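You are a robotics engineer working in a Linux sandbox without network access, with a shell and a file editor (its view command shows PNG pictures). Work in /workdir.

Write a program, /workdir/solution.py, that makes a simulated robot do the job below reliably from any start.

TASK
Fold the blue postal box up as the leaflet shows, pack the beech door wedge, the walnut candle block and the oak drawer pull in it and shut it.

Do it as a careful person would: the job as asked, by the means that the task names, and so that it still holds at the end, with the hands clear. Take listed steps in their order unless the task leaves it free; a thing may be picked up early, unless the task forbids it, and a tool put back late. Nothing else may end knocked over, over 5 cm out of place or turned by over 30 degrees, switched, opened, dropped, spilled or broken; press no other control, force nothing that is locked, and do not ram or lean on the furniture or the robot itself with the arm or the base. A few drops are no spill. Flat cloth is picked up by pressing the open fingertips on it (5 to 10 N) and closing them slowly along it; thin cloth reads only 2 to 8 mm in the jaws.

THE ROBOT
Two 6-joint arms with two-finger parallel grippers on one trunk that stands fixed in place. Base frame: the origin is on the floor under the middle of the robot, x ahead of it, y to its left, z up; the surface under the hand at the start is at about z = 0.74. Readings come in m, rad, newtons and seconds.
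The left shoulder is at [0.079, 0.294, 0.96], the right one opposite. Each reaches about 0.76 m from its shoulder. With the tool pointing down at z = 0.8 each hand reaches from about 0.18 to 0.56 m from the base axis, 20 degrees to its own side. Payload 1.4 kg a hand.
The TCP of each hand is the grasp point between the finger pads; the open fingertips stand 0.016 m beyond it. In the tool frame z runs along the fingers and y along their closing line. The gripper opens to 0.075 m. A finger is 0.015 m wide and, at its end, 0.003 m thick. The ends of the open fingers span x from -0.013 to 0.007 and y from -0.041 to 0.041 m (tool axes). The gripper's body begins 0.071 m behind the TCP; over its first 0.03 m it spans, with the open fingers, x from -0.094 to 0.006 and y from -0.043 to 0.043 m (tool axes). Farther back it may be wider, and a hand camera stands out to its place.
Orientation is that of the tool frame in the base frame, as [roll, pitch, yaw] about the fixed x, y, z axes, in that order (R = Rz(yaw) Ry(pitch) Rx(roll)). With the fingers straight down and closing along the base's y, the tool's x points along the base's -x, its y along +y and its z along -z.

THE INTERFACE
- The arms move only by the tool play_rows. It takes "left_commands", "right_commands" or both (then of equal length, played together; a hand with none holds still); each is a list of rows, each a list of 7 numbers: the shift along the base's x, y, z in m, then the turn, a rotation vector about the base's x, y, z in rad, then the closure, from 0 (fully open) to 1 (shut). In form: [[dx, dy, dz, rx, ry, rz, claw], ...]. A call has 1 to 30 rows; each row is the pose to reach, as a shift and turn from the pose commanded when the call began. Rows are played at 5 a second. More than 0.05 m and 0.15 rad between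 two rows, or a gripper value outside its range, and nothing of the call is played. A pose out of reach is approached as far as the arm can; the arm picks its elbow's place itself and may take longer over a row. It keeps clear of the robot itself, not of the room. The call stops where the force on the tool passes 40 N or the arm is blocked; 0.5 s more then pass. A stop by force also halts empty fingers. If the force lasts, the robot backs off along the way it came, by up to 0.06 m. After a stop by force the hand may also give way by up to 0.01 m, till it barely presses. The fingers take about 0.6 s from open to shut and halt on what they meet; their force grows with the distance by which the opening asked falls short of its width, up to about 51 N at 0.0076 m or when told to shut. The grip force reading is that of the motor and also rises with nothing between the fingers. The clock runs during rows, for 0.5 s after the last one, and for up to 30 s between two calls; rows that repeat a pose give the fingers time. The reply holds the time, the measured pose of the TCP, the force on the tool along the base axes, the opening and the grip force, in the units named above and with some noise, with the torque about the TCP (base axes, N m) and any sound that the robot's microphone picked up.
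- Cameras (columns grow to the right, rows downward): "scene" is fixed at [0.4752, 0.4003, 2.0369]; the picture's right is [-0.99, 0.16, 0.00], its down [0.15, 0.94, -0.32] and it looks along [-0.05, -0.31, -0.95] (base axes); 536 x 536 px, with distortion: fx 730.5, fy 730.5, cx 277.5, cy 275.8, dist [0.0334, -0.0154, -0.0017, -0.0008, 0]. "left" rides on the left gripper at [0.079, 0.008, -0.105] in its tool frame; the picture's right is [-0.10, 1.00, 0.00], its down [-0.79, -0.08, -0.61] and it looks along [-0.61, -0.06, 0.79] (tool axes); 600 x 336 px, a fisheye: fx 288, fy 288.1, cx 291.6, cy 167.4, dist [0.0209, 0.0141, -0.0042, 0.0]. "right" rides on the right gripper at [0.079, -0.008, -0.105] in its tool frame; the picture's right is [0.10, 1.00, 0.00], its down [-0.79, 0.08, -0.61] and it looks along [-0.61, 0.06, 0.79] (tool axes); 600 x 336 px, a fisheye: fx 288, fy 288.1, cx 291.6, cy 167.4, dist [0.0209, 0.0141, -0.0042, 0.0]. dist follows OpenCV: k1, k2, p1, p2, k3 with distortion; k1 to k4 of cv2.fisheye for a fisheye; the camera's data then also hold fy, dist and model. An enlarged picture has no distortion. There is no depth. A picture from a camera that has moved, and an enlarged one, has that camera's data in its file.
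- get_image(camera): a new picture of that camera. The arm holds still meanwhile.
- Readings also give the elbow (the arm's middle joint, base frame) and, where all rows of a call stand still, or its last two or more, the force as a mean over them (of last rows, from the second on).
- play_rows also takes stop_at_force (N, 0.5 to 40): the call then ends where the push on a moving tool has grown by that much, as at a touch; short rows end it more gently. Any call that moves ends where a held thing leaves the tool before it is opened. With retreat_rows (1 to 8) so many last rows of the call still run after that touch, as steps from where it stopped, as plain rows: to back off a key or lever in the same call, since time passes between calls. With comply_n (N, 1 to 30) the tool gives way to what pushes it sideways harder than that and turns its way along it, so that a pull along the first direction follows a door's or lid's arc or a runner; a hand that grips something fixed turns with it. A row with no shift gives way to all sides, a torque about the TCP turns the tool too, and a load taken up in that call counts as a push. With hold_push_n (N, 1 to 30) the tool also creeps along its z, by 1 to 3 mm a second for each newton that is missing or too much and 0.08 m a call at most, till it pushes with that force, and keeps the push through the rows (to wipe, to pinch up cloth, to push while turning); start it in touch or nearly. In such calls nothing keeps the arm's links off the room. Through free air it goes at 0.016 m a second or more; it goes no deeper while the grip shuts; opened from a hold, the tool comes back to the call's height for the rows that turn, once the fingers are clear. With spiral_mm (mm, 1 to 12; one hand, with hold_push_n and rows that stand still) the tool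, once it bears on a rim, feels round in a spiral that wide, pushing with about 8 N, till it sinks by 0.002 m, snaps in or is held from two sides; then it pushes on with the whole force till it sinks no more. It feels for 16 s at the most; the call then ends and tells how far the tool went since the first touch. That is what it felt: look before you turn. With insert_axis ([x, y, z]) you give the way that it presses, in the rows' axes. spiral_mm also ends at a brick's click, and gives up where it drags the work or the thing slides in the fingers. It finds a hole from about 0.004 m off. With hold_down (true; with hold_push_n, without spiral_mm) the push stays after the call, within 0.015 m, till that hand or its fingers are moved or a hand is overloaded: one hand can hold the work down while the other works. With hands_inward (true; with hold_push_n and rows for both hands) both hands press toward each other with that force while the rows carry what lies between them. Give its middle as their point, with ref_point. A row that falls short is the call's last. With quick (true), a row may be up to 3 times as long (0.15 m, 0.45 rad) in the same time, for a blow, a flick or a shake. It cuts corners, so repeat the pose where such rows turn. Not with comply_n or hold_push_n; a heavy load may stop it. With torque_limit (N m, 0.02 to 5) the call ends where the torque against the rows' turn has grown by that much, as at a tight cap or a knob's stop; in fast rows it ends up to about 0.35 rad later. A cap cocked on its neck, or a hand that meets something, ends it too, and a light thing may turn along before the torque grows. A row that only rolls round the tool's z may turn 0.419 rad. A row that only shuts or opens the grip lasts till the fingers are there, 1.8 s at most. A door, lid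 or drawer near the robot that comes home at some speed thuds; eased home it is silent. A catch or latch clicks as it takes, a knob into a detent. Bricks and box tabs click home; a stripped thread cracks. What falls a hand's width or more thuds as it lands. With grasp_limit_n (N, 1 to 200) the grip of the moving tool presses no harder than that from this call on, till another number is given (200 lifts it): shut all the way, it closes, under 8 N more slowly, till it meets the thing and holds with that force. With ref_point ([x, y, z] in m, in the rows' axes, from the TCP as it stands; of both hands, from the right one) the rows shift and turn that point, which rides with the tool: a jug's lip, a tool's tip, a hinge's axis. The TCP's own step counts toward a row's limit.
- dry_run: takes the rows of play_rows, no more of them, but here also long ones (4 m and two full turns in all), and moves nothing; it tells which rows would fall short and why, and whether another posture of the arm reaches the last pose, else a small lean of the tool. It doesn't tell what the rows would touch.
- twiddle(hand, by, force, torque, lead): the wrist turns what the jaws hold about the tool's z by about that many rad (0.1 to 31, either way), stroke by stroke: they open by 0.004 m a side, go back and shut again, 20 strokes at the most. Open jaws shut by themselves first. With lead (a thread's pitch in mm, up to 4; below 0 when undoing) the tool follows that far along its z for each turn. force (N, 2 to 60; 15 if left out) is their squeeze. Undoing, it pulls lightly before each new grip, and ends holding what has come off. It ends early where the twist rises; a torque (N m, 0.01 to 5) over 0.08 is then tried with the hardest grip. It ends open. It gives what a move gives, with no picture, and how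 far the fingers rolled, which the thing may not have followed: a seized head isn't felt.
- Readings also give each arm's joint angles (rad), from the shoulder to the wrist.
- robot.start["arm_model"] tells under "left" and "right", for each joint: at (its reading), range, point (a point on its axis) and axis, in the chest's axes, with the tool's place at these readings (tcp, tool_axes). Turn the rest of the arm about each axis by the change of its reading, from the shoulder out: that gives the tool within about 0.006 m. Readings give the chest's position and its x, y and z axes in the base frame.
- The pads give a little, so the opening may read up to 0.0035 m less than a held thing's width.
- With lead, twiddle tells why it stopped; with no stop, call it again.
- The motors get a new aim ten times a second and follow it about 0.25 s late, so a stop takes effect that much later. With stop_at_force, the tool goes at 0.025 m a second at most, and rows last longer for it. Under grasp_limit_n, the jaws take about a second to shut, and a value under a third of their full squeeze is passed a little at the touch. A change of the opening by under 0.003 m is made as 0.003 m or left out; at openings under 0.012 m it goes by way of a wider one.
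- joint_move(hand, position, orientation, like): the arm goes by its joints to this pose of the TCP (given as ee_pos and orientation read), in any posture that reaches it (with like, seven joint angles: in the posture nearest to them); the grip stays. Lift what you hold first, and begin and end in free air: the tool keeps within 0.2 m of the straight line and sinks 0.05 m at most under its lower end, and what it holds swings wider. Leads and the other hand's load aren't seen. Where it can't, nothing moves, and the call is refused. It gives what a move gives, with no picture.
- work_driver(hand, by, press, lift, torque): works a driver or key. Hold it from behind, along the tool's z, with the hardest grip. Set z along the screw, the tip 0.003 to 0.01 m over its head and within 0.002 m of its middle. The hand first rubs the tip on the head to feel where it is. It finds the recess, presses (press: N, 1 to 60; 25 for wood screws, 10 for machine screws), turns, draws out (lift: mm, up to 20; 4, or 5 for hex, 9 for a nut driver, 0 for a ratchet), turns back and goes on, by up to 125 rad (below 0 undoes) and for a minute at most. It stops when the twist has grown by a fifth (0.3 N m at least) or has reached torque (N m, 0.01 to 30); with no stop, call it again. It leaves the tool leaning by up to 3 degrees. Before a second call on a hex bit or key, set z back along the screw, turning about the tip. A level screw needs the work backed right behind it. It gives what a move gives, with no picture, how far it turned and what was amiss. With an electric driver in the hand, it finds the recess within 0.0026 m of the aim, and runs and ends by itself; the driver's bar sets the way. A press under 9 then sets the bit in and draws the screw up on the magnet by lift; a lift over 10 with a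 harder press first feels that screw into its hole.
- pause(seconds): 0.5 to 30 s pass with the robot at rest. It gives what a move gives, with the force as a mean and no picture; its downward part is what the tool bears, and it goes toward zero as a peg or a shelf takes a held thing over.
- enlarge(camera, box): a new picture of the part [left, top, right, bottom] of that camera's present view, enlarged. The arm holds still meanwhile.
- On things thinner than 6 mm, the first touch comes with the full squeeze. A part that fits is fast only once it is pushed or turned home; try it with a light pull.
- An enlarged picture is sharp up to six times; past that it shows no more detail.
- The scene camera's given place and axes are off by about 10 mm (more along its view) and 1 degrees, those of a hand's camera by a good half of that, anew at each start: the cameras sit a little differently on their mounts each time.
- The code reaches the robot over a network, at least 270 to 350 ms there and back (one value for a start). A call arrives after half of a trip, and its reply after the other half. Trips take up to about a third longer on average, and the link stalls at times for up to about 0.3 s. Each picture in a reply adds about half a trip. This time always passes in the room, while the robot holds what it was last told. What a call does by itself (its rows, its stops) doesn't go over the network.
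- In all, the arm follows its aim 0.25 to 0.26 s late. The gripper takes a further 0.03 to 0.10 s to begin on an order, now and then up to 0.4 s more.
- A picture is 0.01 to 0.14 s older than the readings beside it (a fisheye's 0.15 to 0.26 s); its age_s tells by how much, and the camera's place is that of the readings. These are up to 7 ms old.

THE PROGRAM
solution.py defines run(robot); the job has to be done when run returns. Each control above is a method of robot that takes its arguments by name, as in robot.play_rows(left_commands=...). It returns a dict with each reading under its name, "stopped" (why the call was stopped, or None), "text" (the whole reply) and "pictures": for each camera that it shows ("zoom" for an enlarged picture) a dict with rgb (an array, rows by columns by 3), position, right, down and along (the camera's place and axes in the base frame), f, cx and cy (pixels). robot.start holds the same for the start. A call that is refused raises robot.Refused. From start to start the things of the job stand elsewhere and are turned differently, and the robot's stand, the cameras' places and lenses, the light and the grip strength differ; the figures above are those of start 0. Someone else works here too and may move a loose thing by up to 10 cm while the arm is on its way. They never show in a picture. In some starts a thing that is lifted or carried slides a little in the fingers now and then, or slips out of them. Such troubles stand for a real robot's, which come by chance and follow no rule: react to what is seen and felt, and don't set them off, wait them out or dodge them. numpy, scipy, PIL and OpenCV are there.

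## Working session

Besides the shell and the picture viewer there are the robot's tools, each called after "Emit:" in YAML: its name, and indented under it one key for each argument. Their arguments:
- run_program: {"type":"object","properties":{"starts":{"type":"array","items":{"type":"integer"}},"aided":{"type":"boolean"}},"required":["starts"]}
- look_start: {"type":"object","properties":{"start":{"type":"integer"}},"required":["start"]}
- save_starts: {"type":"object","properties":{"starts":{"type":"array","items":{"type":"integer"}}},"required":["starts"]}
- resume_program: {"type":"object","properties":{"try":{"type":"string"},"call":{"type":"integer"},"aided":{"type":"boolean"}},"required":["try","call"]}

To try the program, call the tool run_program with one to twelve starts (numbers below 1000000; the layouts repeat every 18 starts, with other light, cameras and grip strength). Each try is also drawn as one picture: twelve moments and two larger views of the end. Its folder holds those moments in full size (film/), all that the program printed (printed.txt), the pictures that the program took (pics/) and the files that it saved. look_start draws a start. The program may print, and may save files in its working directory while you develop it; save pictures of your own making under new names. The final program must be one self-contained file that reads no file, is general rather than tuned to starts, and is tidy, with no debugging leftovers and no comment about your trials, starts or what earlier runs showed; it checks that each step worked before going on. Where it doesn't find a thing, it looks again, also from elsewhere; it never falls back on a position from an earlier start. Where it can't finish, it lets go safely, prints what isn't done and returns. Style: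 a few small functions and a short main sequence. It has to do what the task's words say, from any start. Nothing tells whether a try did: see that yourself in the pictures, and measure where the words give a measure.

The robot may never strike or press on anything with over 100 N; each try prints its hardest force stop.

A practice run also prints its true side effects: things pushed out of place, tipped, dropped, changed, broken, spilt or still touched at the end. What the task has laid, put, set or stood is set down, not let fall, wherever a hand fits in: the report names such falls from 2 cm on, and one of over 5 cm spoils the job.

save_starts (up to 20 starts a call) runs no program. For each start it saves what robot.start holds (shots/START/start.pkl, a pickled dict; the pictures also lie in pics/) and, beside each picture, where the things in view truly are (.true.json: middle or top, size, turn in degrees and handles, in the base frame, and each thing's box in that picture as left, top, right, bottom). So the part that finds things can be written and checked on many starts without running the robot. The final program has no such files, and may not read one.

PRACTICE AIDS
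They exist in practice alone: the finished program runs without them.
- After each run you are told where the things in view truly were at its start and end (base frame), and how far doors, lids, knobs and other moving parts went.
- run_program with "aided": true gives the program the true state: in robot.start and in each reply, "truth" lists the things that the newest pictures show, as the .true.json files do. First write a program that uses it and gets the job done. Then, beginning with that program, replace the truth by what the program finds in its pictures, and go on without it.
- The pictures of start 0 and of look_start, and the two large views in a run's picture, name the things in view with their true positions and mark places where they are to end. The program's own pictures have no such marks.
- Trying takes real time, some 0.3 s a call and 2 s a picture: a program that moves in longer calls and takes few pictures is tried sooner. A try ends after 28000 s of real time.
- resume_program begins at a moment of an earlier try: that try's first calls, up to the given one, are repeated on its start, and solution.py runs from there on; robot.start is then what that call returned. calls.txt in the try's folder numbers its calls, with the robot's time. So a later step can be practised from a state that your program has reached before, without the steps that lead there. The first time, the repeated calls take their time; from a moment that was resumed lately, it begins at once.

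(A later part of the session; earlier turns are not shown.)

```bash
cd /workdir; cat src/dev.py; cat my/g.sh my/p.sh my/s.sh; cat my/off.py
```

```text
# ---------------------------------------------------------------- DEV
import pickle, time, os, traceback
np.set_printoptions(precision=3, suppress=True, linewidth=220)
_DEV = dict(calls=0, t=0.0, truth={}, last=None, G=None, seen=set(), help=True, dump=True, notes=True, t0=time.time())
def log(*a):
    line = f"[{_DEV['calls']} {_DEV['t']:.0f}s] " + " ".join(f"{x:.3f}" if isinstance(x, float) else str(x) for x in a)
    with open("log.txt", "a") as f: f.write(line + "\n")
_NAMES = {'right side':'side+','left side':'side-','right front ear':'front ear+','left front ear':'front ear-','right back ear':'back ear+','left back ear':'back ear-',
 'front wall':'front','wall top':'rim','inner wall':'inner','back wall':'back','lid':'lid','lid flap':'flap','right lid wing':'wing+','left lid wing':'wing-'}
class Spy:
    def __init__(s, robot):
        s.r = robot; s.start = robot.start; s.Refused = robot.Refused; s.note(robot.start)
    def note(s, r):
        _DEV['t'] = r.get('t', _DEV['t']); _DEV['last'] = {k: v for k, v in r.items() if k != 'pictures'}
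        _DEV['seen'] = set()
        for t in r.get('truth') or []:
            n = t['name'].replace('blue postal box ', ''); n = _NAMES.get(n, n); _DEV['truth'][n] = t; _DEV['seen'].add(n)
    def __getattr__(s, n):
        def f(**k):
            if _DEV['t'] - _DEV.get('step_t', 0) > 520: raise RuntimeError('dev cap')
            try: r = getattr(s.r, n)(**k)
            except s.Refused as e: _DEV['calls'] += 1; log('REFUSED', n, e); raise
            _DEV['calls'] += 1; s.note(r)
            ex = [l for l in r['text'].split('\n') if not l.startswith(('left', 'right', 't:', 'taken', 'chest', 'stops so')) or 'short' in l]
            if any(ex) and n not in ('enlarge', 'get_image'): log('TEXT', ex)
            if n == 'joint_move': log('joint_move', k['hand'])
            return r
        return f
def tr(*names):
    T = _DEV['truth']; b = T.get('blue postal box')
    if not b: return ''
    now = {n: round(T[n]['now']) for n in PANELS if n in T}; now['box'] = (*np.round(np.array(b['centre'][:2])*1e3).astype(int).tolist(), b['yaw'], b['tilt'])
    old = _DEV.get('told', {}) if not names else {}; _DEV['told'] = now
    return " ".join(f"{n.replace(' ear','E')}={v}{'' if n in _DEV['seen'] or n == 'box' else '?'}" for n, v in now.items() if v != old.get(n, 0))
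def true_box():
    T = _DEV['truth']; b = T['blue postal box']
    ang = {n: rad(T[n]['now']) for n in PANELS if n in T}
    x0 = np.r_[b['centre'][:2], rad(b['yaw'])]
    m = Box(np.eye(4), ang); P = [np.zeros(2)]; Q = [b['centre'][:2]]
    for n in PANELS:
        if n in T and n in _DEV['seen'] and 'pivot' in T[n] and n[:4] != 'wing' and 'ear' not in n and abs(m.crease(n)[2,3]) < .003:
            P.append(m.crease(n)[:2, 3]); Q.append(T[n]['pivot'][:2])
    P = np.c_[np.array(P), np.zeros(len(P))]
    x = least_squares(lambda x: np.r_[(apply(flat_pose(*x), P)[:, :2] - Q).ravel(), (x[2]-x0[2])*.05], x0).x
    return Box(flat_pose(*x), ang)
def true_items():
    G = np.eye(4) if _DEV['G'] is None else _DEV['G']
    return {n.split()[0]: G @ flat_pose(*t['centre'][:2], rad(t['yaw'])) for n, t in _DEV['truth'].items() if n.split()[0] in SIZES}
def keep(name, B):
    r = B.hands.robot; B.hands.robot = None
    pickle.dump((_DEV, B, {c: r.start['pictures'][c] for c in r.start['pictures']}), open(f"ck_{name}.pkl", "wb")); B.hands.robot = r
    log("CHECKPOINT", name, "call", _DEV['calls'], 'real %.0f' % (time.time() - _DEV['t0']), tr(1))
class _U(pickle.Unpickler):
    def find_class(s, m, n):
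        return globals()[n] if n in globals() and isinstance(globals()[n], type) and not m.startswith(('numpy', 'scipy')) else super().find_class(m, n)
def load(path, robot):
    d, B, pics = _U(open(path, "rb")).load(); _DEV.update({k: v for k, v in d.items() if k not in ('help', 'dump', 'notes', 't0')})
    for a in B.hands.arms: a.error = np.vstack([a.error, np.zeros((6 - len(a.error), 6))])
    B.hands.robot = Spy(robot); B.hands.robot.start = dict(robot.start, pictures=pics)
    return B
def publish():
    import sys, types
    m = types.ModuleType(Arm.__module__); m.__dict__.update(globals()); sys.modules[Arm.__module__] = m
def describe(plan):
    if plan.arm is None: return ''
    d=lambda T: "p%s cam %.0f lean %.0f to %.0f" % (np.round(T[:3,3]*1e3), np.degrees(azimuth(T[:3,0])), np.degrees(np.arccos(-T[2,2])), np.degrees(azimuth(-T[:3,2])))
    return plan.arm.side + ' ' + d(plan.work.strokes[0].poses[0]) + ('' if plan.hold is None else ' HOLD ' + d(plan.hold))
def _note(B, arm, s):
    p = apply(inv(B.box.T), arm.tip()[:3, 3])
    F = inv(B.box.T) @ arm.tip(arm.q - .12 * (arm.aim - arm.q), arm.way)
    if _DEV['notes']: log('  at', np.round(p*1e3).astype(int), 'off', np.round((p - s.poses[-1][:3, 3])*1e3).astype(int), 'flex', np.round((F[:3, 3] - s.poses[-1][:3, 3])*1e3).astype(int),
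        np.round(np.degrees(turn_of(F[:3, :3] @ s.poses[-1][:3, :3].T))).astype(int), 'F', np.round(arm.force @ B.box.T[:3, :3]).astype(int), 'w%.0f' % (arm.width*1e3), tr())
_do, _both, _look, _track, _fit_item, _slide, _calibrate = Bench.do, Bench.do_both, Bench.look, track, fit_item, slide, calibrate
def do_(B, arm, s, **k):
    r = _do(B, arm, s, **k); _note(B, arm, s); return r
def both_(B, strokes):
    _both(B, strokes)
    for arm, s in strokes.items(): _note(B, arm, s)
def raw(v): return (v.picture, v.T, v.doubt)
def truth_now():
    if 'blue postal box' not in _DEV['truth'] or _DEV['G'] is None: return None
    b = true_box(); return Box(_DEV['G'] @ b.T, b.angles)
def track(views, box, guesses):
    t = time.process_time(); r = _track(views, box, guesses)
    _DEV['tracked'] = ([raw(v) for v in views], box, guesses, r, time.process_time() - t); return r
def look_(B, arm=None):
    _DEV['seen_any'] = set(); prior = B.box
    try: moved = _look(B, arm)
    finally:
        T = truth_now(); views, box, guesses, (got, share), secs = _DEV.pop('tracked')
        if _DEV['dump']: pickle.dump((views, box, guesses, T, _DEV['seen'], got, share), open('look_%04d.pkl' % _DEV['calls'], 'wb'))
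    if T is None:
        log('look share %.2f moved %.0f' % (share, moved*1e3), ' '.join('%s=%.0f' % (n.replace(' ear','E'), np.degrees(a)) for n, a in B.box.angles.items() if abs(a - _DEV.get('shown', {}).get(n, 0)) > rad(2))); _DEV['shown'] = dict(B.box.angles)
        return moved
    e = place_of(inv(T.T) @ B.box.T); bad = {n: np.degrees(B.box.angles[n] - T.angles[n]) for n in NAMES[1:] if n in _DEV['seen']}
    far = np.abs(e * [1, 1, .1]).max() > .005 or any(abs(v) > (20 if n in ('rim', 'inner') else 8) for n, v in bad.items())
    log('LOOK' if far else 'look', 'share %.2f %.1fs moved %.0f err %.1f %.1f %.1f' % (share, secs, moved*1e3, e[0]*1e3, e[1]*1e3, np.degrees(e[2])),
        ' '.join('%s%+.0f' % (n.replace(' ear','E')+':', v) for n, v in bad.items() if abs(v) > (8 if n in ('rim', 'inner') else 2.5)), '|', tr())
    if far and _DEV['help']:
        B.box = Box(T.T, B.box.angles | {n: T.angles[n] for n in bad})
        moved = np.abs(apply(inv(prior.T) @ T.T, prior.corners()) - prior.corners()).max()
    return moved
def fit_item(views, name, middle, span, taken=()):
    r = _fit_item(views, name, middle, span, taken); T = true_items().get(name)
    if _DEV['G'] is not None and (len(views) > 1 or views[0].picture['f'] > 1000):
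        if _DEV['dump']: pickle.dump(([raw(v) for v in views], name, middle, span, taken, T, r), open('item_%04d.pkl' % _DEV['calls'], 'wb'))
        if T is not None: log('   item err', name, np.round(place_of(inv(T) @ r[0]) * [1e3, 1e3, 57.3]), [(t['centre'][2], t.get('tilt')) for n, t in _DEV['truth'].items() if n.startswith(name)])
    return r
_fit_arms = fit_arms
def fit_arms(tours, blank):
    if _DEV['dump']: pickle.dump((tours, blank), open('tours_%04d.pkl' % _DEV['calls'], 'wb'))
    return _fit_arms(tours, blank)
def slide(B, goal):
    log('SLIDE from', place_of(B.box.T) * [1, 1, 57.3], 'to', place_of(goal) * [1, 1, 57.3]); _DEV['slides'] = _DEV.get('slides', 0) + 1
    _slide(B, goal); log('slid', place_of(inv(goal) @ B.box.T) * [1e3, 1e3, 57.3])
Bench.do, Bench.do_both, Bench.look = do_, both_, look_
_print = print
def print(*a): log('PRINT', *a)
def steps(B, first, last=99):
    for k, (what, step) in list(enumerate(STEPS))[first:last + 1]:
        log('STEP', k, what); _DEV['step_t'] = _DEV['t']
        if not attempt(B, step): log('FAILED', what); return False
        if k == 0 and 'blue postal box' in _DEV['truth']:
            _DEV['G'] = B.box.T @ inv(true_box().T); log('G', place_of(inv(true_box().T) @ B.box.T) * [1e3, 1e3, 57.3], {n: np.round(place_of(inv(true_items().get(n, T)) @ T) * [1e3, 1e3, 57.3]) for n, T in B.items.items()})
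        keep(str(k), B)
    if last > 10: B.let_go(); B.hands.picture('scene'); log('DONE', tr(1))
    return True
def auto(robot, more=99, last=99):
    import glob, re
    if robot.start['t'] < 1: return steps(Bench(Spy(robot)), 0, min(more - 1, last))
    for f in sorted(glob.glob('/workdir/runs/*/log.txt'))[::-1]:
        for t, k in re.findall(r' (\d+)s\] CHECKPOINT (\d+)', open(f).read()):
            if abs(int(t) - robot.start['t']) < 3:
                path = f.replace('log.txt', 'ck_%s.pkl' % k); B = _U(open(path, 'rb')).load()[1]
                if all(np.abs(np.array(robot.start[a.side + '_joint angles'])[JOINTS] - a.q).max() < .01 for a in B.hands.arms):
                    B = load(path, robot); log('RESUMED', path); return steps(B, int(k) + 1, min(int(k) + more, last))
    log('no checkpoint')
def run(robot):
    publish()
    try: main(robot)
    except Exception: log(traceback.format_exc()); _print(traceback.format_exc()[-400:])
def why(arm, T, width, push, things, panels):
    q, margin = arm.solve(T); aim = q + arm.strain(q, push)
    balls, aimed = arm_balls(arm, q, width), arm_balls(arm, aim, width)
    lim = np.minimum(q - arm.range[:, 0], arm.range[:, 1] - q)
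    parts = dict(joint=(np.minimum.reduce([margin, arm.margin(aim), 2.25 - q[..., 2]]) - .03) / 10, card=np.minimum(gaps(balls, panels), over_table(balls))[..., TIPS:].min(-1) + .004,
        things=gaps(balls, things).min(-1) - .008, chest=gaps(aimed, [CHEST]).min(-1) - .008, give=(0.135 - np.linalg.norm(aimed[0][..., 0, :] - balls[0][..., 0, :], axis=-1)) / 2)
    k = min(parts, key=lambda k: parts[k].min()); i = parts[k].argmin()
    return '%s %.0f@%d%s' % (k, parts[k].min() * 1e3, i, ' j%d' % (lim[i].argmin() + 1 if lim[i].min() < .2 else 0) if k == 'joint' else '')
def whys(B, task, T=None, top=6):
    box = Box(B.box.T if T is None else T, B.box.angles); poses, widths, pushes = joined(task.works); out = []
    for arm in B.hands.arms:
        for k, w in enumerate(task.works):
            out.append((why(arm, box.T @ poses[k], widths[k], wrench(pushes[k], box.T[:3, :3]), B.things(), box.blocks(set(PANELS) - set(task.moving))), arm.side[0], k))
    return sorted(out, key=lambda o: -float(o[0].split()[1].split('@')[0]))[:top]
#!/bin/bash
# usage: g.sh nruns pattern [width] [tail]
for d in $(ls -d /workdir/runs/* | sort | tail -$1); do echo "== $(basename $d)"; grep -E "$2" $d/log.txt | sed -e 's/np.float64//g; s/array//g; s/  */ /g; s/\[ /[/g' | cut -c1-${3:-200} | tail -${4:-60}; done
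#!/bin/bash
# usage: p.sh dir from to [width] [exclude]
awk -v a=$2 -v b=$3 '{c=substr($1,2)+0} c>=a && c<=b' /workdir/runs/$1/log.txt | grep -Ev "${5:-route|joint_move}" | sed -e 's/np.float64//g; s/array//g; s/  */ /g; s/\[ /[/g; s/ [0-9]*s\]/]/; s/\.0, 0)/)/; s/the force on the tool passed its limit at/force/; s/(the readings.*//; s/share //' | cut -c1-${4:-170}
#!/bin/bash
# usage: s.sh run step [nlines] [width]: the first lines of a step's log, terse
awk -v k="STEP $2" -v n=${3:-30} 'index($0,k){f=1} f && !/route|joint_move| bend |STEP/{print; if(++c>=n) exit}' /workdir/runs/$1/log.txt | sed -e 's/np.float64//g; s/array//g; s/  */ /g; s/\[ /[/g; s/ [0-9]*s\]/]/; s/\.0, 0)/)/; s/flex \[[^]]*\] \[[^]]*\] //; s/the force on the tool passed its limit at/force/; s/(the readings.*//; s/share //; s/frontE/fE/g; s/backE/bE/g' | cut -c1-${4:-140}
"""offline: exec the sources, then a snippet"""
import os,sys,numpy as np
os.makedirs('/tmp/mock',exist_ok=True); os.chdir('/tmp/mock')
import glob
src=''.join(open(f).read() for f in sorted(glob.glob('/workdir/src/[a-z]_*.py')))+open('/workdir/src/dev.py').read()+open('/workdir/my/vv.py').read()+open('/workdir/my/mock.py').read()
open('/tmp/mock/all.py','w').write(src)
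G={'__name__':'<run_path>'}; exec(compile(src,'/tmp/mock/all.py','exec'),G)
G['print']=print; G['log']=lambda *a:print(*[('%.3f'%x if isinstance(x,float) else x) for x in a]); G['publish']()
exec(compile(open('/workdir/'+sys.argv[1]).read() if len(sys.argv)>1 else sys.stdin.read(),'snip','exec'),G)
```

```bash
cd /workdir; for s in 6 7 5; do echo == $s; awk '/STEP 4/{f=1} f && !/route|joint_move|STEP/{print; if(++c>=42) exit}' runs/061_start$s/log.txt | sed -e 's/np.float64//g; s/array//g; s/  */ /g; s/\[ /[/g; s/ [0-9]*s\]/]/; s/\.0, 0)/)/; s/the force on the tool passed its limit at/force/; s/(the readings.*//; s/share //; s/frontE/fE/g; s/backE/bE/g' | cut -c1-170; done
```

```text
== 6
[218] plan ['front'] 0.016 left p[-0. -211. 87.] cam -0 lean 15 to -0 HOLD p[20. 110. 4.] cam -49 lean 12 to 180
[221] look 0.49 0.1s moved 1 err -0.5 -0.0 -0.0 | 
[223] at [0 -104 93] off [0 1 2] flex [1 0 2] [0 0 0] F [7 -4 0] w44 front=85 rim=9 inner=6 box=(364, 5, 165)
[224] at [0 -83 85] off [0 10 -3] flex [1 7 -3] [1 0 -1] F [6 -7 3] w50 front=93 rim=20 inner=12 side+=83 fE+=116 fE-=104
[224] bend 46.000 offset [5.062 0. 1.359]
[225] at [1 -75 73] off [1 6 0] flex [0 7 3] [2 0 0] F [-1 -2 8] w50 front=92 rim=44 inner=13 fE+=111 fE-=102
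[225] bend 69.000 offset [5.797 0. 0.231]
[226] at [1 -71 60] off [1 5 2] flex [-2 6 5] [2 0 0] F [-2 1 9] w47 rim=64 inner=14 fE+=105 side-=83 fE-=105
[226] bend 89.000 offset [5.461 0. -1.353]
[227] at [1 -66 54] off [1 5 9] flex [-1 6 13] [2 0 0] F [0 -1 11] w37 front=91 rim=69 inner=21 side+=86 fE+=106 side-=86 fE-=106
[227] bend 100.000 offset [5.16 0. -5.415]
[228] at [0 -65 51] off [0 7 16] flex [-1 8 20] [2 0 0] F [2 -1 16] w34 rim=73 inner=22 side+=88 side-=88
[228] bend 105.000 offset [5.863 0. -10.906]
[229] at [0 -66 48] off [0 7 21] flex [-1 9 26] [2 0 -1] F [1 1 21] w34 rim=70 inner=31 fE+=105
[229] bend 111.000 offset [6.49 0. -16.057]
[230] at [0 -68 21] off [0 7 2] flex [-1 9 4] [2 0 -1] F [0 2 7] w31 rim=98 inner=48 side+=91 fE+=92 side-=90 fE-=92
[230] bend 151.000 offset [6.65 0. -9.058]
[232] at [0 -78 21] off [0 0 -2] flex [-1 1 -3] [0 0 0] F [-8 4 -4] w9 front=90 rim=72 inner=108 side+=88 fE+=90 side-=88 fE-=90
[233] at [1 -77 18] off [1 1 7] flex [-3 3 12] [1 0 0] F [1 0 17] w9 
[234] at [6 -78 3] off [6 0 -8] flex [7 0 -8] [1 -2 0] F [1 1 2] w12 rim=77 inner=102 side+=89 side-=89
[235] at [7 -79 3] off [7 -1 -8] flex [7 -1 -8] [0 -2 0] F [0 1 2] w15 
[236] at [7 -79 77] off [0 0 -1] flex [1 0 -3] [0 -1 0] F [1 0 -4] w18 
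[238] look 0.70 1.0s moved 1 err -1.4 0.1 -0.1 bE+:+4 | 
[239] TEXT ['heard: click, click']
[239] at [-1 -74 69] off [-1 2 0] flex [0 1 -1] [1 0 0] F [0 -1 -3] w3 rim=81 inner=98
[242] look 0.71 0.1s moved 1 err -1.2 0.9 -0.1 bE+:+3 | 
[242] CHECKPOINT 4 call 242 real 926 front=90 rim=81 inner=98 side+=89 bE+=88 fE+=90 side-=89 bE-=81 fE-=90 box=(364, 5, 165)
[242] plan ['wing-'] 0.012 right p[-94. 245. 60.] cam 90 lean 30 to -90
[245] look 0.83 0.1s moved 2 err -0.9 2.7 -0.1 | 
[245] NIP wing- 0 12 2 toward 0.93 far 0.33 pitch 30
[246] at [-90 240 -3] off [0 -5 -7] flex [0 1 1] [0 0 0] F [-5 0 23] w68 
[247] at [-82 241 6] off [6 -4 -8] flex [5 0 -2] [-1 0 -2] F [-3 2 18] w57 
[248] at [-93 244 29] off [0 -1 -1] flex [0 -1 -3] [0 0 0] F [2 0 -4] w75 
[250] look 0.81 0.2s moved 1 err -1.2 3.0 -0.1 | 
[250] NIP wing- 0 12 2 toward 0.93 far 0.32 pitch 30
[251] at [-90 241 -3] off [0 -4 -7] flex [0 2 2] [0 0 0] F [-5 -2 21] w68 
[252] at [-84 242 6] off [5 -3 -8] flex [5 1 -2] [-1 0 -2] F [-4 1 18] w58 box=(365, 5, 165)
[253] at [-95 242 30] off [-1 -3 0] flex [-1 -2 -2] [0 0 0] F [0 -1 -4] w75 
[255] look 0.81 0.2s moved 1 err -0.8 2.9 -0.1 | 
[255] NIP wing- 0 12 2 toward 0.93 far 0.33 pitch 30
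[256] at [-91 239 -3] off [-1 -6 -7] flex [-1 0 2] [0 0 0] F [-6 -1 21] w67 wing-=1
[257] at [-84 240 6] off [5 -5 -8] flex [4 -1 -2] [-1 0 -2] F [-3 0 18] w56 wing-=0 box=(366, 5, 165)
== 7
[239] plan ['front'] 0.012 left p[-0. -204. 94.] cam -0 lean 30 to -0 HOLD p[0. 110. 4.] cam -0 lean 12 to 0
[242] look 0.78 0.1s moved 2 err -0.8 2.1 -0.1 | 
[244] at [-1 -88 92] off [-1 5 2] flex [-1 4 3] [1 0 0] F [4 -13 0] w45 front=86 rim=32 inner=5 back=2 box=(434, -176, -167.0, 2)
[245] at [0 -76 76] off [0 8 -6] flex [-1 6 -5] [1 0 0] F [4 -14 2] w51 front=91 rim=48 inner=10 back=0 fE+=101 fE-=98 box=(434, -176, -167)
[245] bend 66.000 offset [3.955 0. 2.868]
[246] at [0 -73 67] off [0 1 3] flex [-1 2 7] [1 0 0] F [3 -10 6] w47 front=92 rim=53 inner=20 fE+=102 fE-=99
[246] bend 81.000 offset [2.911 0. -0.033]
[247] at [-1 -69 57] off [-1 1 5] flex [-2 2 9] [1 0 0] F [4 -12 7] w41 front=91 rim=54 inner=37 fE+=99 side-=83 fE-=98
[247] bend 97.000 offset [1.714 0. -2.582]
[248] at [0 -68 54] off [0 0 13] flex [-1 0 18] [0 1 0] F [3 -8 9] w37 rim=55 inner=41 side-=84
[248] bend 103.000 offset [1.226 0. -7.839]
[249] at [-3 -67 53] off [-3 1 20] flex [-4 2 27] [0 3 0] F [-1 5 15] w34 inner=46 fE+=98 fE-=97
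[249] bend 106.000 offset [1.032 0. -13.975]
[250] at [-2 -66 53] off [-2 2 28] flex [-3 4 35] [0 3 0] F [0 5 17] w34 side+=85
[250] bend 106.000 offset [1.897 0. -20.694]
[251] at [-2 -66 52] off [-2 3 34] flex [-3 4 42] [0 4 0] F [1 4 18] w34 
[251] bend 107.000 offset [2.507 0. -27.192]
[252] at [-2 -66 52] off [-2 3 41] flex [-4 5 50] [0 4 0] F [1 3 20] w34 inner=45
[252] bend 107.000 offset [3.343 0. -34.034]
[253] at [-3 -66 52] off [-3 4 48] flex [-4 6 58] [0 5 0] F [1 3 22] w34 rim=56
[253] bend 108.000 offset [4.337 0. -40.609]
[254] at [-3 -67 51] off [-3 4 54] flex [-4 6 64] [0 5 0] F [3 0 22] w32 rim=55 inner=46
[254] bend 110.000 offset [4.35 0. -46.896]
[255] at [-2 -67 50] off [-2 5 60] flex [-4 6 72] [0 5 0] F [4 0 26] w32 
[255] bend 111.000 offset [4.674 0. -53.391]
[256] at [-2 -67 50] off [-2 5 67] flex [-3 7 79] [0 5 -1] F [4 -2 28] w32 box=(434, -176, -168)
[256] bend 113.000 offset [5.272 0. -59.8 ]
[257] at [-3 -67 50] off [-3 7 74] flex [-4 8 87] [0 6 -1] F [6 -4 28] w32 
[257] bend 112.000 offset [6.348 0. -66.757]
[258] at [-2 -70 46] off [-2 5 77] flex [-4 6 90] [0 6 -1] F [6 -2 31] w32 box=(434, -177, -168)
[258] bend 122.000 offset [5.839 0. -71.569]
[260] at [-5 -75 52] off [-5 3 28] flex [-5 2 28] [0 3 -1] F [4 -5 1] w8 front=90 rim=48 inner=103 side+=86 bE+=91 fE+=92 side-=86 fE-=92 box=(437, -178, -169)
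[261] at [-4 -74 51] off [-4 4 38] flex [-5 8 50] [2 3 -1] F [6 -5 22] w9 front=91 rim=39 side+=85 side-=85
[262] at [-5 -74 53] off [-5 4 40] flex [-6 6 47] [1 3 -1] F [7 -13 14] w9 rim=40 inner=99
[263] at [-6 -71 53] off [-6 7 40] flex [-6 9 47] [1 3 -1] F [5 -6 15] w16 rim=36 inner=84 side+=84 fE+=93 side-=83 fE-=93
[264] at [-9 -73 82] off [-3 -2 2] flex [-3 -2 -1] [-1 1 -1] F [1 -1 -5] w19 front=52 rim=30 inner=58 fE+=92 side-=82 fE-=89
[266] look 0.70 1.0s moved 5 err -0.1 2.2 -0.0 rim:+12 inner:-10 fE+:+3 side-:+3 | 
[269] look 0.77 0.1s moved 1 err -0.7 2.0 0.0 rim:+9 fE+:+5 | 
[269] PRINT the inner wall's tabs don't click home
[275] look 0.87 0.1s moved 3 err 1.7 3.9 0.3 | 
[275] plan ['front'] 0.011 left p[0. -155. 111.] cam -0 lean 30 to -0 HOLD p[0. 110. 4.] cam 0 lean 12 to 0
[278] look 0.80 0.1s moved 3 err -1.2 1.5 0.1 bE+:-3 fE+:+7 fE-:+3 | 
== 5
[231] plan ['front'] 0.010 left p[0. -213. 82.] cam -0 lean 0 to -180 HOLD p[0. 110. 3.] cam 0 lean 12 to 90
[234] look 0.68 0.1s moved 1 err 0.0 -0.1 -0.2 | 
[236] at [5 -103 91] off [5 1 0] flex [6 0 1] [0 -1 0] F [6 -6 0] w45 front=87 rim=8 inner=5 fE+=89
[237] at [5 -83 84] off [5 10 -2] flex [6 6 -1] [1 -1 0] F [5 -8 3] w49 front=94 rim=19 inner=12 side+=82 fE+=125 fE-=107
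[237] bend 45.000 offset [4.548 0. 0.75 ]
[238] at [4 -73 70] off [4 8 0] flex [5 7 1] [2 -1 0] F [6 -6 4] w49 rim=46 inner=13 fE+=121 fE-=106
[238] bend 71.000 offset [6.258 0. 0.251]
[239] at [5 -68 60] off [5 8 4] flex [4 9 8] [2 -1 0] F [-1 -1 9] w46 front=93 rim=62 inner=14 fE+=110 side-=82 fE-=111
[239] bend 88.000 offset [6.887 0. -2.435]
[240] at [5 -64 55] off [5 9 13] flex [4 10 17] [3 -1 0] F [1 -2 12] w37 front=92 rim=67 inner=16 side+=84 fE+=112 side-=84 fE-=112
[240] bend 95.000 offset [7.84 0. -7.842]
[241] at [4 -62 53] off [4 11 19] flex [4 13 24] [3 -1 0] F [-1 -1 16] w35 inner=22 side+=85 side-=85
[241] bend 99.000 offset [9.238 0. -13.871]
[242] at [5 -63 50] off [5 12 25] flex [5 14 30] [4 -1 0] F [2 2 20] w35 front=91 rim=69 inner=23 side+=86 side-=86
[242] bend 103.000 offset [10.722 0. -19.69 ]
[243] at [4 -63 50] off [4 14 33] flex [4 17 39] [4 -1 0] F [0 2 23] w35 rim=70 inner=22 side+=87 side-=87
[243] bend 103.000 offset [12.795 0. -26.536]
[244] at [5 -65 49] off [5 15 39] flex [6 17 45] [4 -2 0] F [0 3 26] w35 rim=71 inner=21
[244] bend 105.000 offset [14.128 0. -32.939]
[245] at [6 -65 48] off [6 16 44] flex [7 19 52] [4 -2 0] F [0 2 30] w35 inner=20 side+=86 fE+=111 side-=86 fE-=99
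[245] bend 107.000 offset [15.44 0. -39.154]
[246] at [8 -68 45] off [8 15 49] flex [8 18 57] [4 -3 0] F [0 2 32] w32 rim=73 inner=19 side+=87 fE+=108 fE-=97
[246] bend 114.000 offset [15.247 0. -44.419]
[247] at [7 -69 44] off [7 15 56] flex [8 17 65] [4 -3 0] F [-1 1 36] w30 fE+=106 side-=87
[247] bend 118.000 offset [14.948 0. -50.613]
[248] at [8 -69 44] off [8 15 64] flex [9 18 73] [4 -3 0] F [0 0 39] w29 fE+=105
[248] bend 118.000 offset [15.421 0. -57.436]
[249] TEXT ['stopped in row 3 (left hand): force 40 N 
[249] at [5 -65 52] off [5 20 79] flex [5 20 79] [5 -2 0] F [-1 -1 6] w30 inner=18
[249] bend 98.000 offset [17.895 0. -68.917]
[250] TEXT ['stopped in row 9 (left hand): force 44 N 
[250] at [5 -64 53] off [5 20 82] flex [5 20 82] [5 -3 0] F [0 0 7] w35 front=89 rim=75 inner=17 side+=86 fE+=101 side-=86 fE-=96
[250] bend 98.000 offset [18.654 0. -76.055]
[252] at [7 -70 53] off [7 8 31] flex [7 10 36] [3 -2 0] F [1 -5 23] w4 front=91 inner=14 side+=87 fE+=98 side-=87 bE-=91 fE-=98 box=(385, 26, -170)
[253] at [9 -70 46] off [9 8 36] flex [10 10 44] [3 -3 1] F [1 -3 34] w8 rim=85 inner=6 side+=89 fE+=99 side-=89
[254] at [6 -66 50] off [6 12 40] flex [6 14 47] [3 -2 1] F [2 -3 28] w12 rim=92 inner=5 side+=90 fE+=98 side-=90
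[255] at [6 -65 50] off [6 13 40] flex [7 15 47] [4 -2 1] F [0 -1 28] w15 front=90 rim=97 side+=91 fE+=97 side-=91 fE-=96
[256] at [8 -70 68] off [2 -6 -8] flex [3 -7 -11] [-2 -1 0] F [-1 -2 -3] w18 front=80 rim=65 inner=10 side+=83 fE+=91 side-=84 fE-=91
[260] LOOK 0.38 1.5s moved 2 err 0.1 -0.0 -0.2 rim:-11 inner:+41 fE+:-3 | front=74 rim=63
[263] look 0.47 0.1s moved 3 err 0.7 1.0 -0.3 | front=73 box=(385, 25, -170)
[263] PRINT the inner wall's tabs don't click home
[270] look 0.62 0.0s moved 10 err -1.9 -0.6 -0.3 rim:+10 | front=52? rim=53 inner=9 box=(388, 14, -170)
```

```bash
cd /workdir; for d in 061_start10 061_start2 061_start3 061_start9 061_start13 061_start1 056_start0 056_start1; do echo == $d; awk '/STEP 4/{f=1} f && !/route|joint_move|STEP| bend /{print; if(/PRINT|CHECKPOINT/) exit}' runs/$d/log.txt | sed -e 's/np.float64//g; s/array//g; s/  */ /g; s/\[ /[/g; s/ [0-9]*s\]/]/; s/\.0, 0)/)/; s/flex \[[^]]*\] \[[^]]*\] //; s/the force on the tool passed its limit at/force/; s/(the readings.*//; s/share //; s/frontE/fE/g; s/backE/bE/g; s/ [fb]E[+-]=[0-9?]*//g; s/ side[+-]=[0-9?]*//g' | cut -c1-110 > /tmp/x.txt; head -1 /tmp/x.txt; grep -n -m1 -E " w[0-9] | w10 " /tmp/x.txt | cut -d: -f1 | xargs -I{} awk -v k={} 'NR>=k-2 && NR<=k+7' /tmp/x.txt; done
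```

```text
== 061_start10
[231] plan ['front'] -1 
[257] at [-1 -73 55] off [-1 -5 69] F [-2 2 4] w28 rim=53 inner=60
[258] at [0 -69 4] off [0 -6 21] F [-7 -1 24] w34 front=88 rim=84 inner=69
[260] at [0 -79 10] off [0 -1 -14] F [0 2 -8] w9 front=90 rim=68 inner=112 back=1 box=(441, -36, 47.0, 2)
[261] at [-1 -77 6] off [-1 1 -6] F [1 1 14] w9 rim=69 inner=111 back=0 box=(439, -37, 47)
[262] at [0 -79 7] off [0 -1 -5] F [-1 0 6] w12 inner=110
[263] at [1 -76 8] off [1 2 -4] F [0 0 0] w15 inner=106
[264] at [-6 -68 55] off [-6 8 -24] F [1 2 -8] w20 front=89 rim=67 inner=102 back=7 lid=8 box=(436, -36, 46.0,
[268] LOOK 0.48 1.8s moved 3 err 0.2 -0.5 0.2 rim:+11 back:-7 lid:-8 fE+:-6 side-:-4 | rim=66 lid=9 box=(436, 
[269] at [-22 -82 35] off [-22 -6 -35] F [0 1 -14] w9 front=90 inner=113 back=-4 lid=11 box=(432, -49, 42.0, 6
[270] at [1 -86 31] off [-44 -10 -39] F [-5 -1 -11] w9 inner=114 back=-3 lid=8 box=(446, -41, 47.0, 5)
== 061_start2
[239] plan ['front'] 0.017 left p[-0. -207. 90.] cam -0 lean 15 to -0 HOLD p[0. 110. 3.] cam -0 lean 12 to 90
[258] TEXT ['stopped in row 9 (left hand): force 43 N 
[258] at [1 -63 54] off [1 24 82] F [0 0 4] w35 front=90 rim=64 inner=30
[260] at [-2 -71 54] off [-2 7 31] F [9 -4 23] w3 front=91 rim=67 inner=26 box=(393, -36, 180)
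[261] at [1 -72 47] off [1 6 36] F [7 -4 34] w7 rim=72 inner=21
[262] at [-2 -67 52] off [-2 11 41] F [8 -5 27] w11 rim=75 inner=18 box=(394, -36, 180)
[263] at [-2 -65 53] off [-2 13 42] F [6 -3 27] w15 rim=77
[264] at [-2 -71 74] off [0 -6 -5] F [1 -2 -2] w19 front=76 rim=52 inner=24
[268] LOOK 0.39 1.5s moved 5 err -3.3 0.9 -0.6 front:+10 rim:+26 inner:+79 side+:-3 side-:+4 | front=74 rim=51
[271] look 0.55 0.1s moved 2 err -1.0 0.5 -0.2 | front=72 rim=52 inner=24 box=(394, -37, 180)
[271] PRINT the inner wall's tabs don't click home
== 061_start3
[220] plan ['front'] 0.013 left p[0. -209. 89.] cam -0 lean 15 to -0 HOLD p[-0. 110. 3.] cam 0 lean 12 to 90
[239] TEXT ['stopped in row 9 (left hand): force 45 N 
[239] at [2 -64 53] off [2 20 83] F [0 -1 6] w34 rim=57 inner=38 box=(400, -27, -176)
[241] at [0 -76 52] off [0 2 29] F [6 -5 23] w8 rim=47 inner=99 box=(400, -29, -176)
[242] at [3 -78 44] off [3 0 32] F [5 -4 34] w10 rim=46 inner=96
[243] at [-1 -74 50] off [-1 4 39] F [5 -3 28] w12 rim=43 inner=86
[244] at [-1 -74 50] off [-1 4 39] F [5 -3 28] w16 front=90 rim=42 inner=78
[245] at [-1 -78 71] off [0 -5 -7] F [-1 -2 -4] w19 front=63 rim=35 inner=60
[248] look 0.68 1.0s moved 3 err -0.2 -0.2 0.1 rim:+10 inner:-10 bE+:+3 fE-:+3 | front=58 rim=33 inner=58
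[251] look 0.73 0.1s moved 1 err -0.3 1.0 0.1 bE+:+3 | front=52 rim=32 inner=54
[251] PRINT the inner wall's tabs don't click home
== 061_start9
[261] plan ['front'] 0.008 left p[-0. -203. 95.] cam -0 lean 30 to -0 HOLD p[-0. 110. 4.] cam 0 lean 12 to 0
[281] at [0 -70 44] off [0 17 77] F [8 -3 31] w30 rim=50 inner=51
[282] TEXT ['stopped in row 1 (left hand): force 40 N 
[283] at [-2 -74 53] off [-2 4 28] F [6 -9 14] w9 rim=40 inner=99 box=(446, -143, -163)
[284] at [0 -76 49] off [0 2 37] F [4 0 29] w9 rim=44
[285] at [-2 -73 51] off [-2 5 39] F [5 -3 20] w12 rim=41 inner=90
[286] at [-2 -71 52] off [-2 7 39] F [4 -2 20] w16 rim=39 inner=81
[287] at [-1 -73 80] off [2 -2 0] F [2 -3 -2] w19 front=60 rim=30 inner=60
[290] look 0.53 1.0s moved 3 err -0.7 -0.1 -0.2 rim:+13 inner:-13 | front=52 rim=28 inner=56
[293] look 0.51 0.1s moved 1 err -1.8 0.8 -0.1 rim:+13 inner:-10 fE+:+3 |
[293] PRINT the inner wall's tabs don't click home
== 061_start13
[295] plan ['front'] 0.002 right p[0. -204. 93.] cam -180 lean 30 to -180 HOLD p[0. 110. 4.] cam -24 lean 12 t
[323] TEXT ['stopped in row 7 (right hand): force 40 N 
[323] at [-2 -71 5] off [-2 -12 35] F [-1 0 2] w30 front=90 rim=95 inner=62 back=0 lid=0
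[325] at [-1 -71 14] off [-1 7 -9] F [0 4 -7] w8 rim=69 inner=111 back=-4 lid=5 box=(409, -25, 40.0, 1)
[326] at [-2 -71 4] off [-2 7 -7] F [3 2 11] w8 rim=70 inner=110 back=-1 lid=0 box=(409, -26, 39)
[327] at [-2 -71 4] off [-2 7 -7] F [3 2 2] w12 inner=107 back=0
[328] at [-3 -72 3] off [-3 6 -8] F [3 1 3] w15 
[329] at [-4 -60 72] off [-1 12 -6] F [1 1 0] w18 front=88 rim=66 inner=92 back=4 lid=8 box=(408, -24, 39.0, 1
[333] look 0.48 1.4s moved 9 err 0.4 -0.3 0.3 rim:+11 inner:+12 back:-3 lid:-7 | inner=90
[334] at [-1 -75 58] off [-1 1 -11] F [0 1 -6] w9 front=90 inner=113 back=-6 box=(408, -25, 39.0, 4)
[335] at [26 -81 54] off [-19 -5 -16] F [-6 -1 -6] w9 rim=71 inner=108 back=-3 lid=6 box=(427, -18, 44.0, 4)
== 061_start1
[284] plan ['front'] 0.011 left p[0. -212. 84.] cam -0 lean 15 to -0 HOLD p[0. 110. 3.] cam 0 lean 12 to 90
[305] at [0 -75 54] off [0 0 -15] F [-2 1 -10] w12 rim=72 inner=101 back=9 lid=0 box=(408, 38, 156.0, 10)
[306] at [33 -83 57] off [-12 -8 -12] F [-6 1 -11] w11 front=90 rim=64 inner=112 back=5 lid=4 wing+=1 box=(393
[307] at [-20 -94 45] off [25 -18 -24] F [4 -1 -9] w9 rim=66 inner=114 back=6 lid=0 box=(429, 50, 152.0, 6)
[308] at [7 -94 53] off [7 -19 -16] F [-2 -2 -10] w10 rim=64 back=8 lid=1 box=(412, 57, 158.0, 9)
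[312] LOOK 0.24 0.1s moved 52 err -10.9 44.5 -3.2 rim:+19 inner:-36 back:+15 | rim=69 inner=111 back=2 lid=-1 
[312] PRINT the inner wall's tabs don't click home
== 056_start0
[320] plan ['front'] 0.010 left p[-0. -213. 81.] cam -0 lean 0 to -180 HOLD p[-0. 110. 4.] cam 0 lean 12 to -0
[338] TEXT ['stopped in row 3 (left hand): force 40 N 
[338] at [1 -68 5] off [1 32 31] F [1 0 2] w27 rim=97 inner=62
[340] at [4 -77 14] off [4 1 -7] F [-2 1 -6] w9 rim=71 inner=109 back=3 box=(387, 36, 158.0, 3)
[341] at [1 -78 4] off [1 0 -6] F [-2 1 11] w9 rim=76 inner=104 back=0 box=(387, 36, 158)
[342] at [2 -77 2] off [2 1 -7] F [-3 1 2] w11 inner=103
[343] at [2 -79 2] off [2 -1 -7] F [-2 0 3] w15 
[344] at [1 -69 62] off [-1 10 -15] F [0 4 -9] w19 back=12 box=(387, 35, 158.0, 12)
[348] look 0.42 1.1s moved 3 err 4.1 -1.2 -0.1 | back=0 box=(387, 37, 158)
[349] TEXT ['heard: click, click']
[349] at [-1 -73 69] off [-1 2 1] F [0 -1 -3] w2 rim=81 inner=98
== 056_start1
[258] plan ['front'] 0.010 left p[-0. -221. 67.] cam -0 lean 0 to -180 HOLD p[-0. 110. 4.] cam -0 lean 12 to -
[268] at [-4 -63 49] off [-4 12 20] F [-1 1 16] w35 front=91 rim=50 inner=53
[269] at [-2 -68 18] off [-2 9 -4] F [0 1 5] w34 front=89 rim=78 inner=70
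[271] at [-1 -76 17] off [-1 2 -4] F [-1 1 4] w9 front=90 rim=73 inner=107
[272] at [-1 -76 17] off [-1 2 7] F [-2 0 16] w9 
[273] at [-1 -76 2] off [-1 2 -7] F [2 -1 3] w12 rim=72 inner=106
[274] at [-1 -77 2] off [-1 1 -7] F [1 -1 2] w15 inner=107
[275] at [2 -74 77] off [3 3 1] F [0 -1 -3] w18 
[277] look 0.60 0.7s moved 1 err 0.0 -1.1 0.1 | 
[278] at [0 -71 70] off [0 4 2] F [-1 1 -3] w4 rim=77 inner=102
[279] TEXT ['heard: click, click']
```

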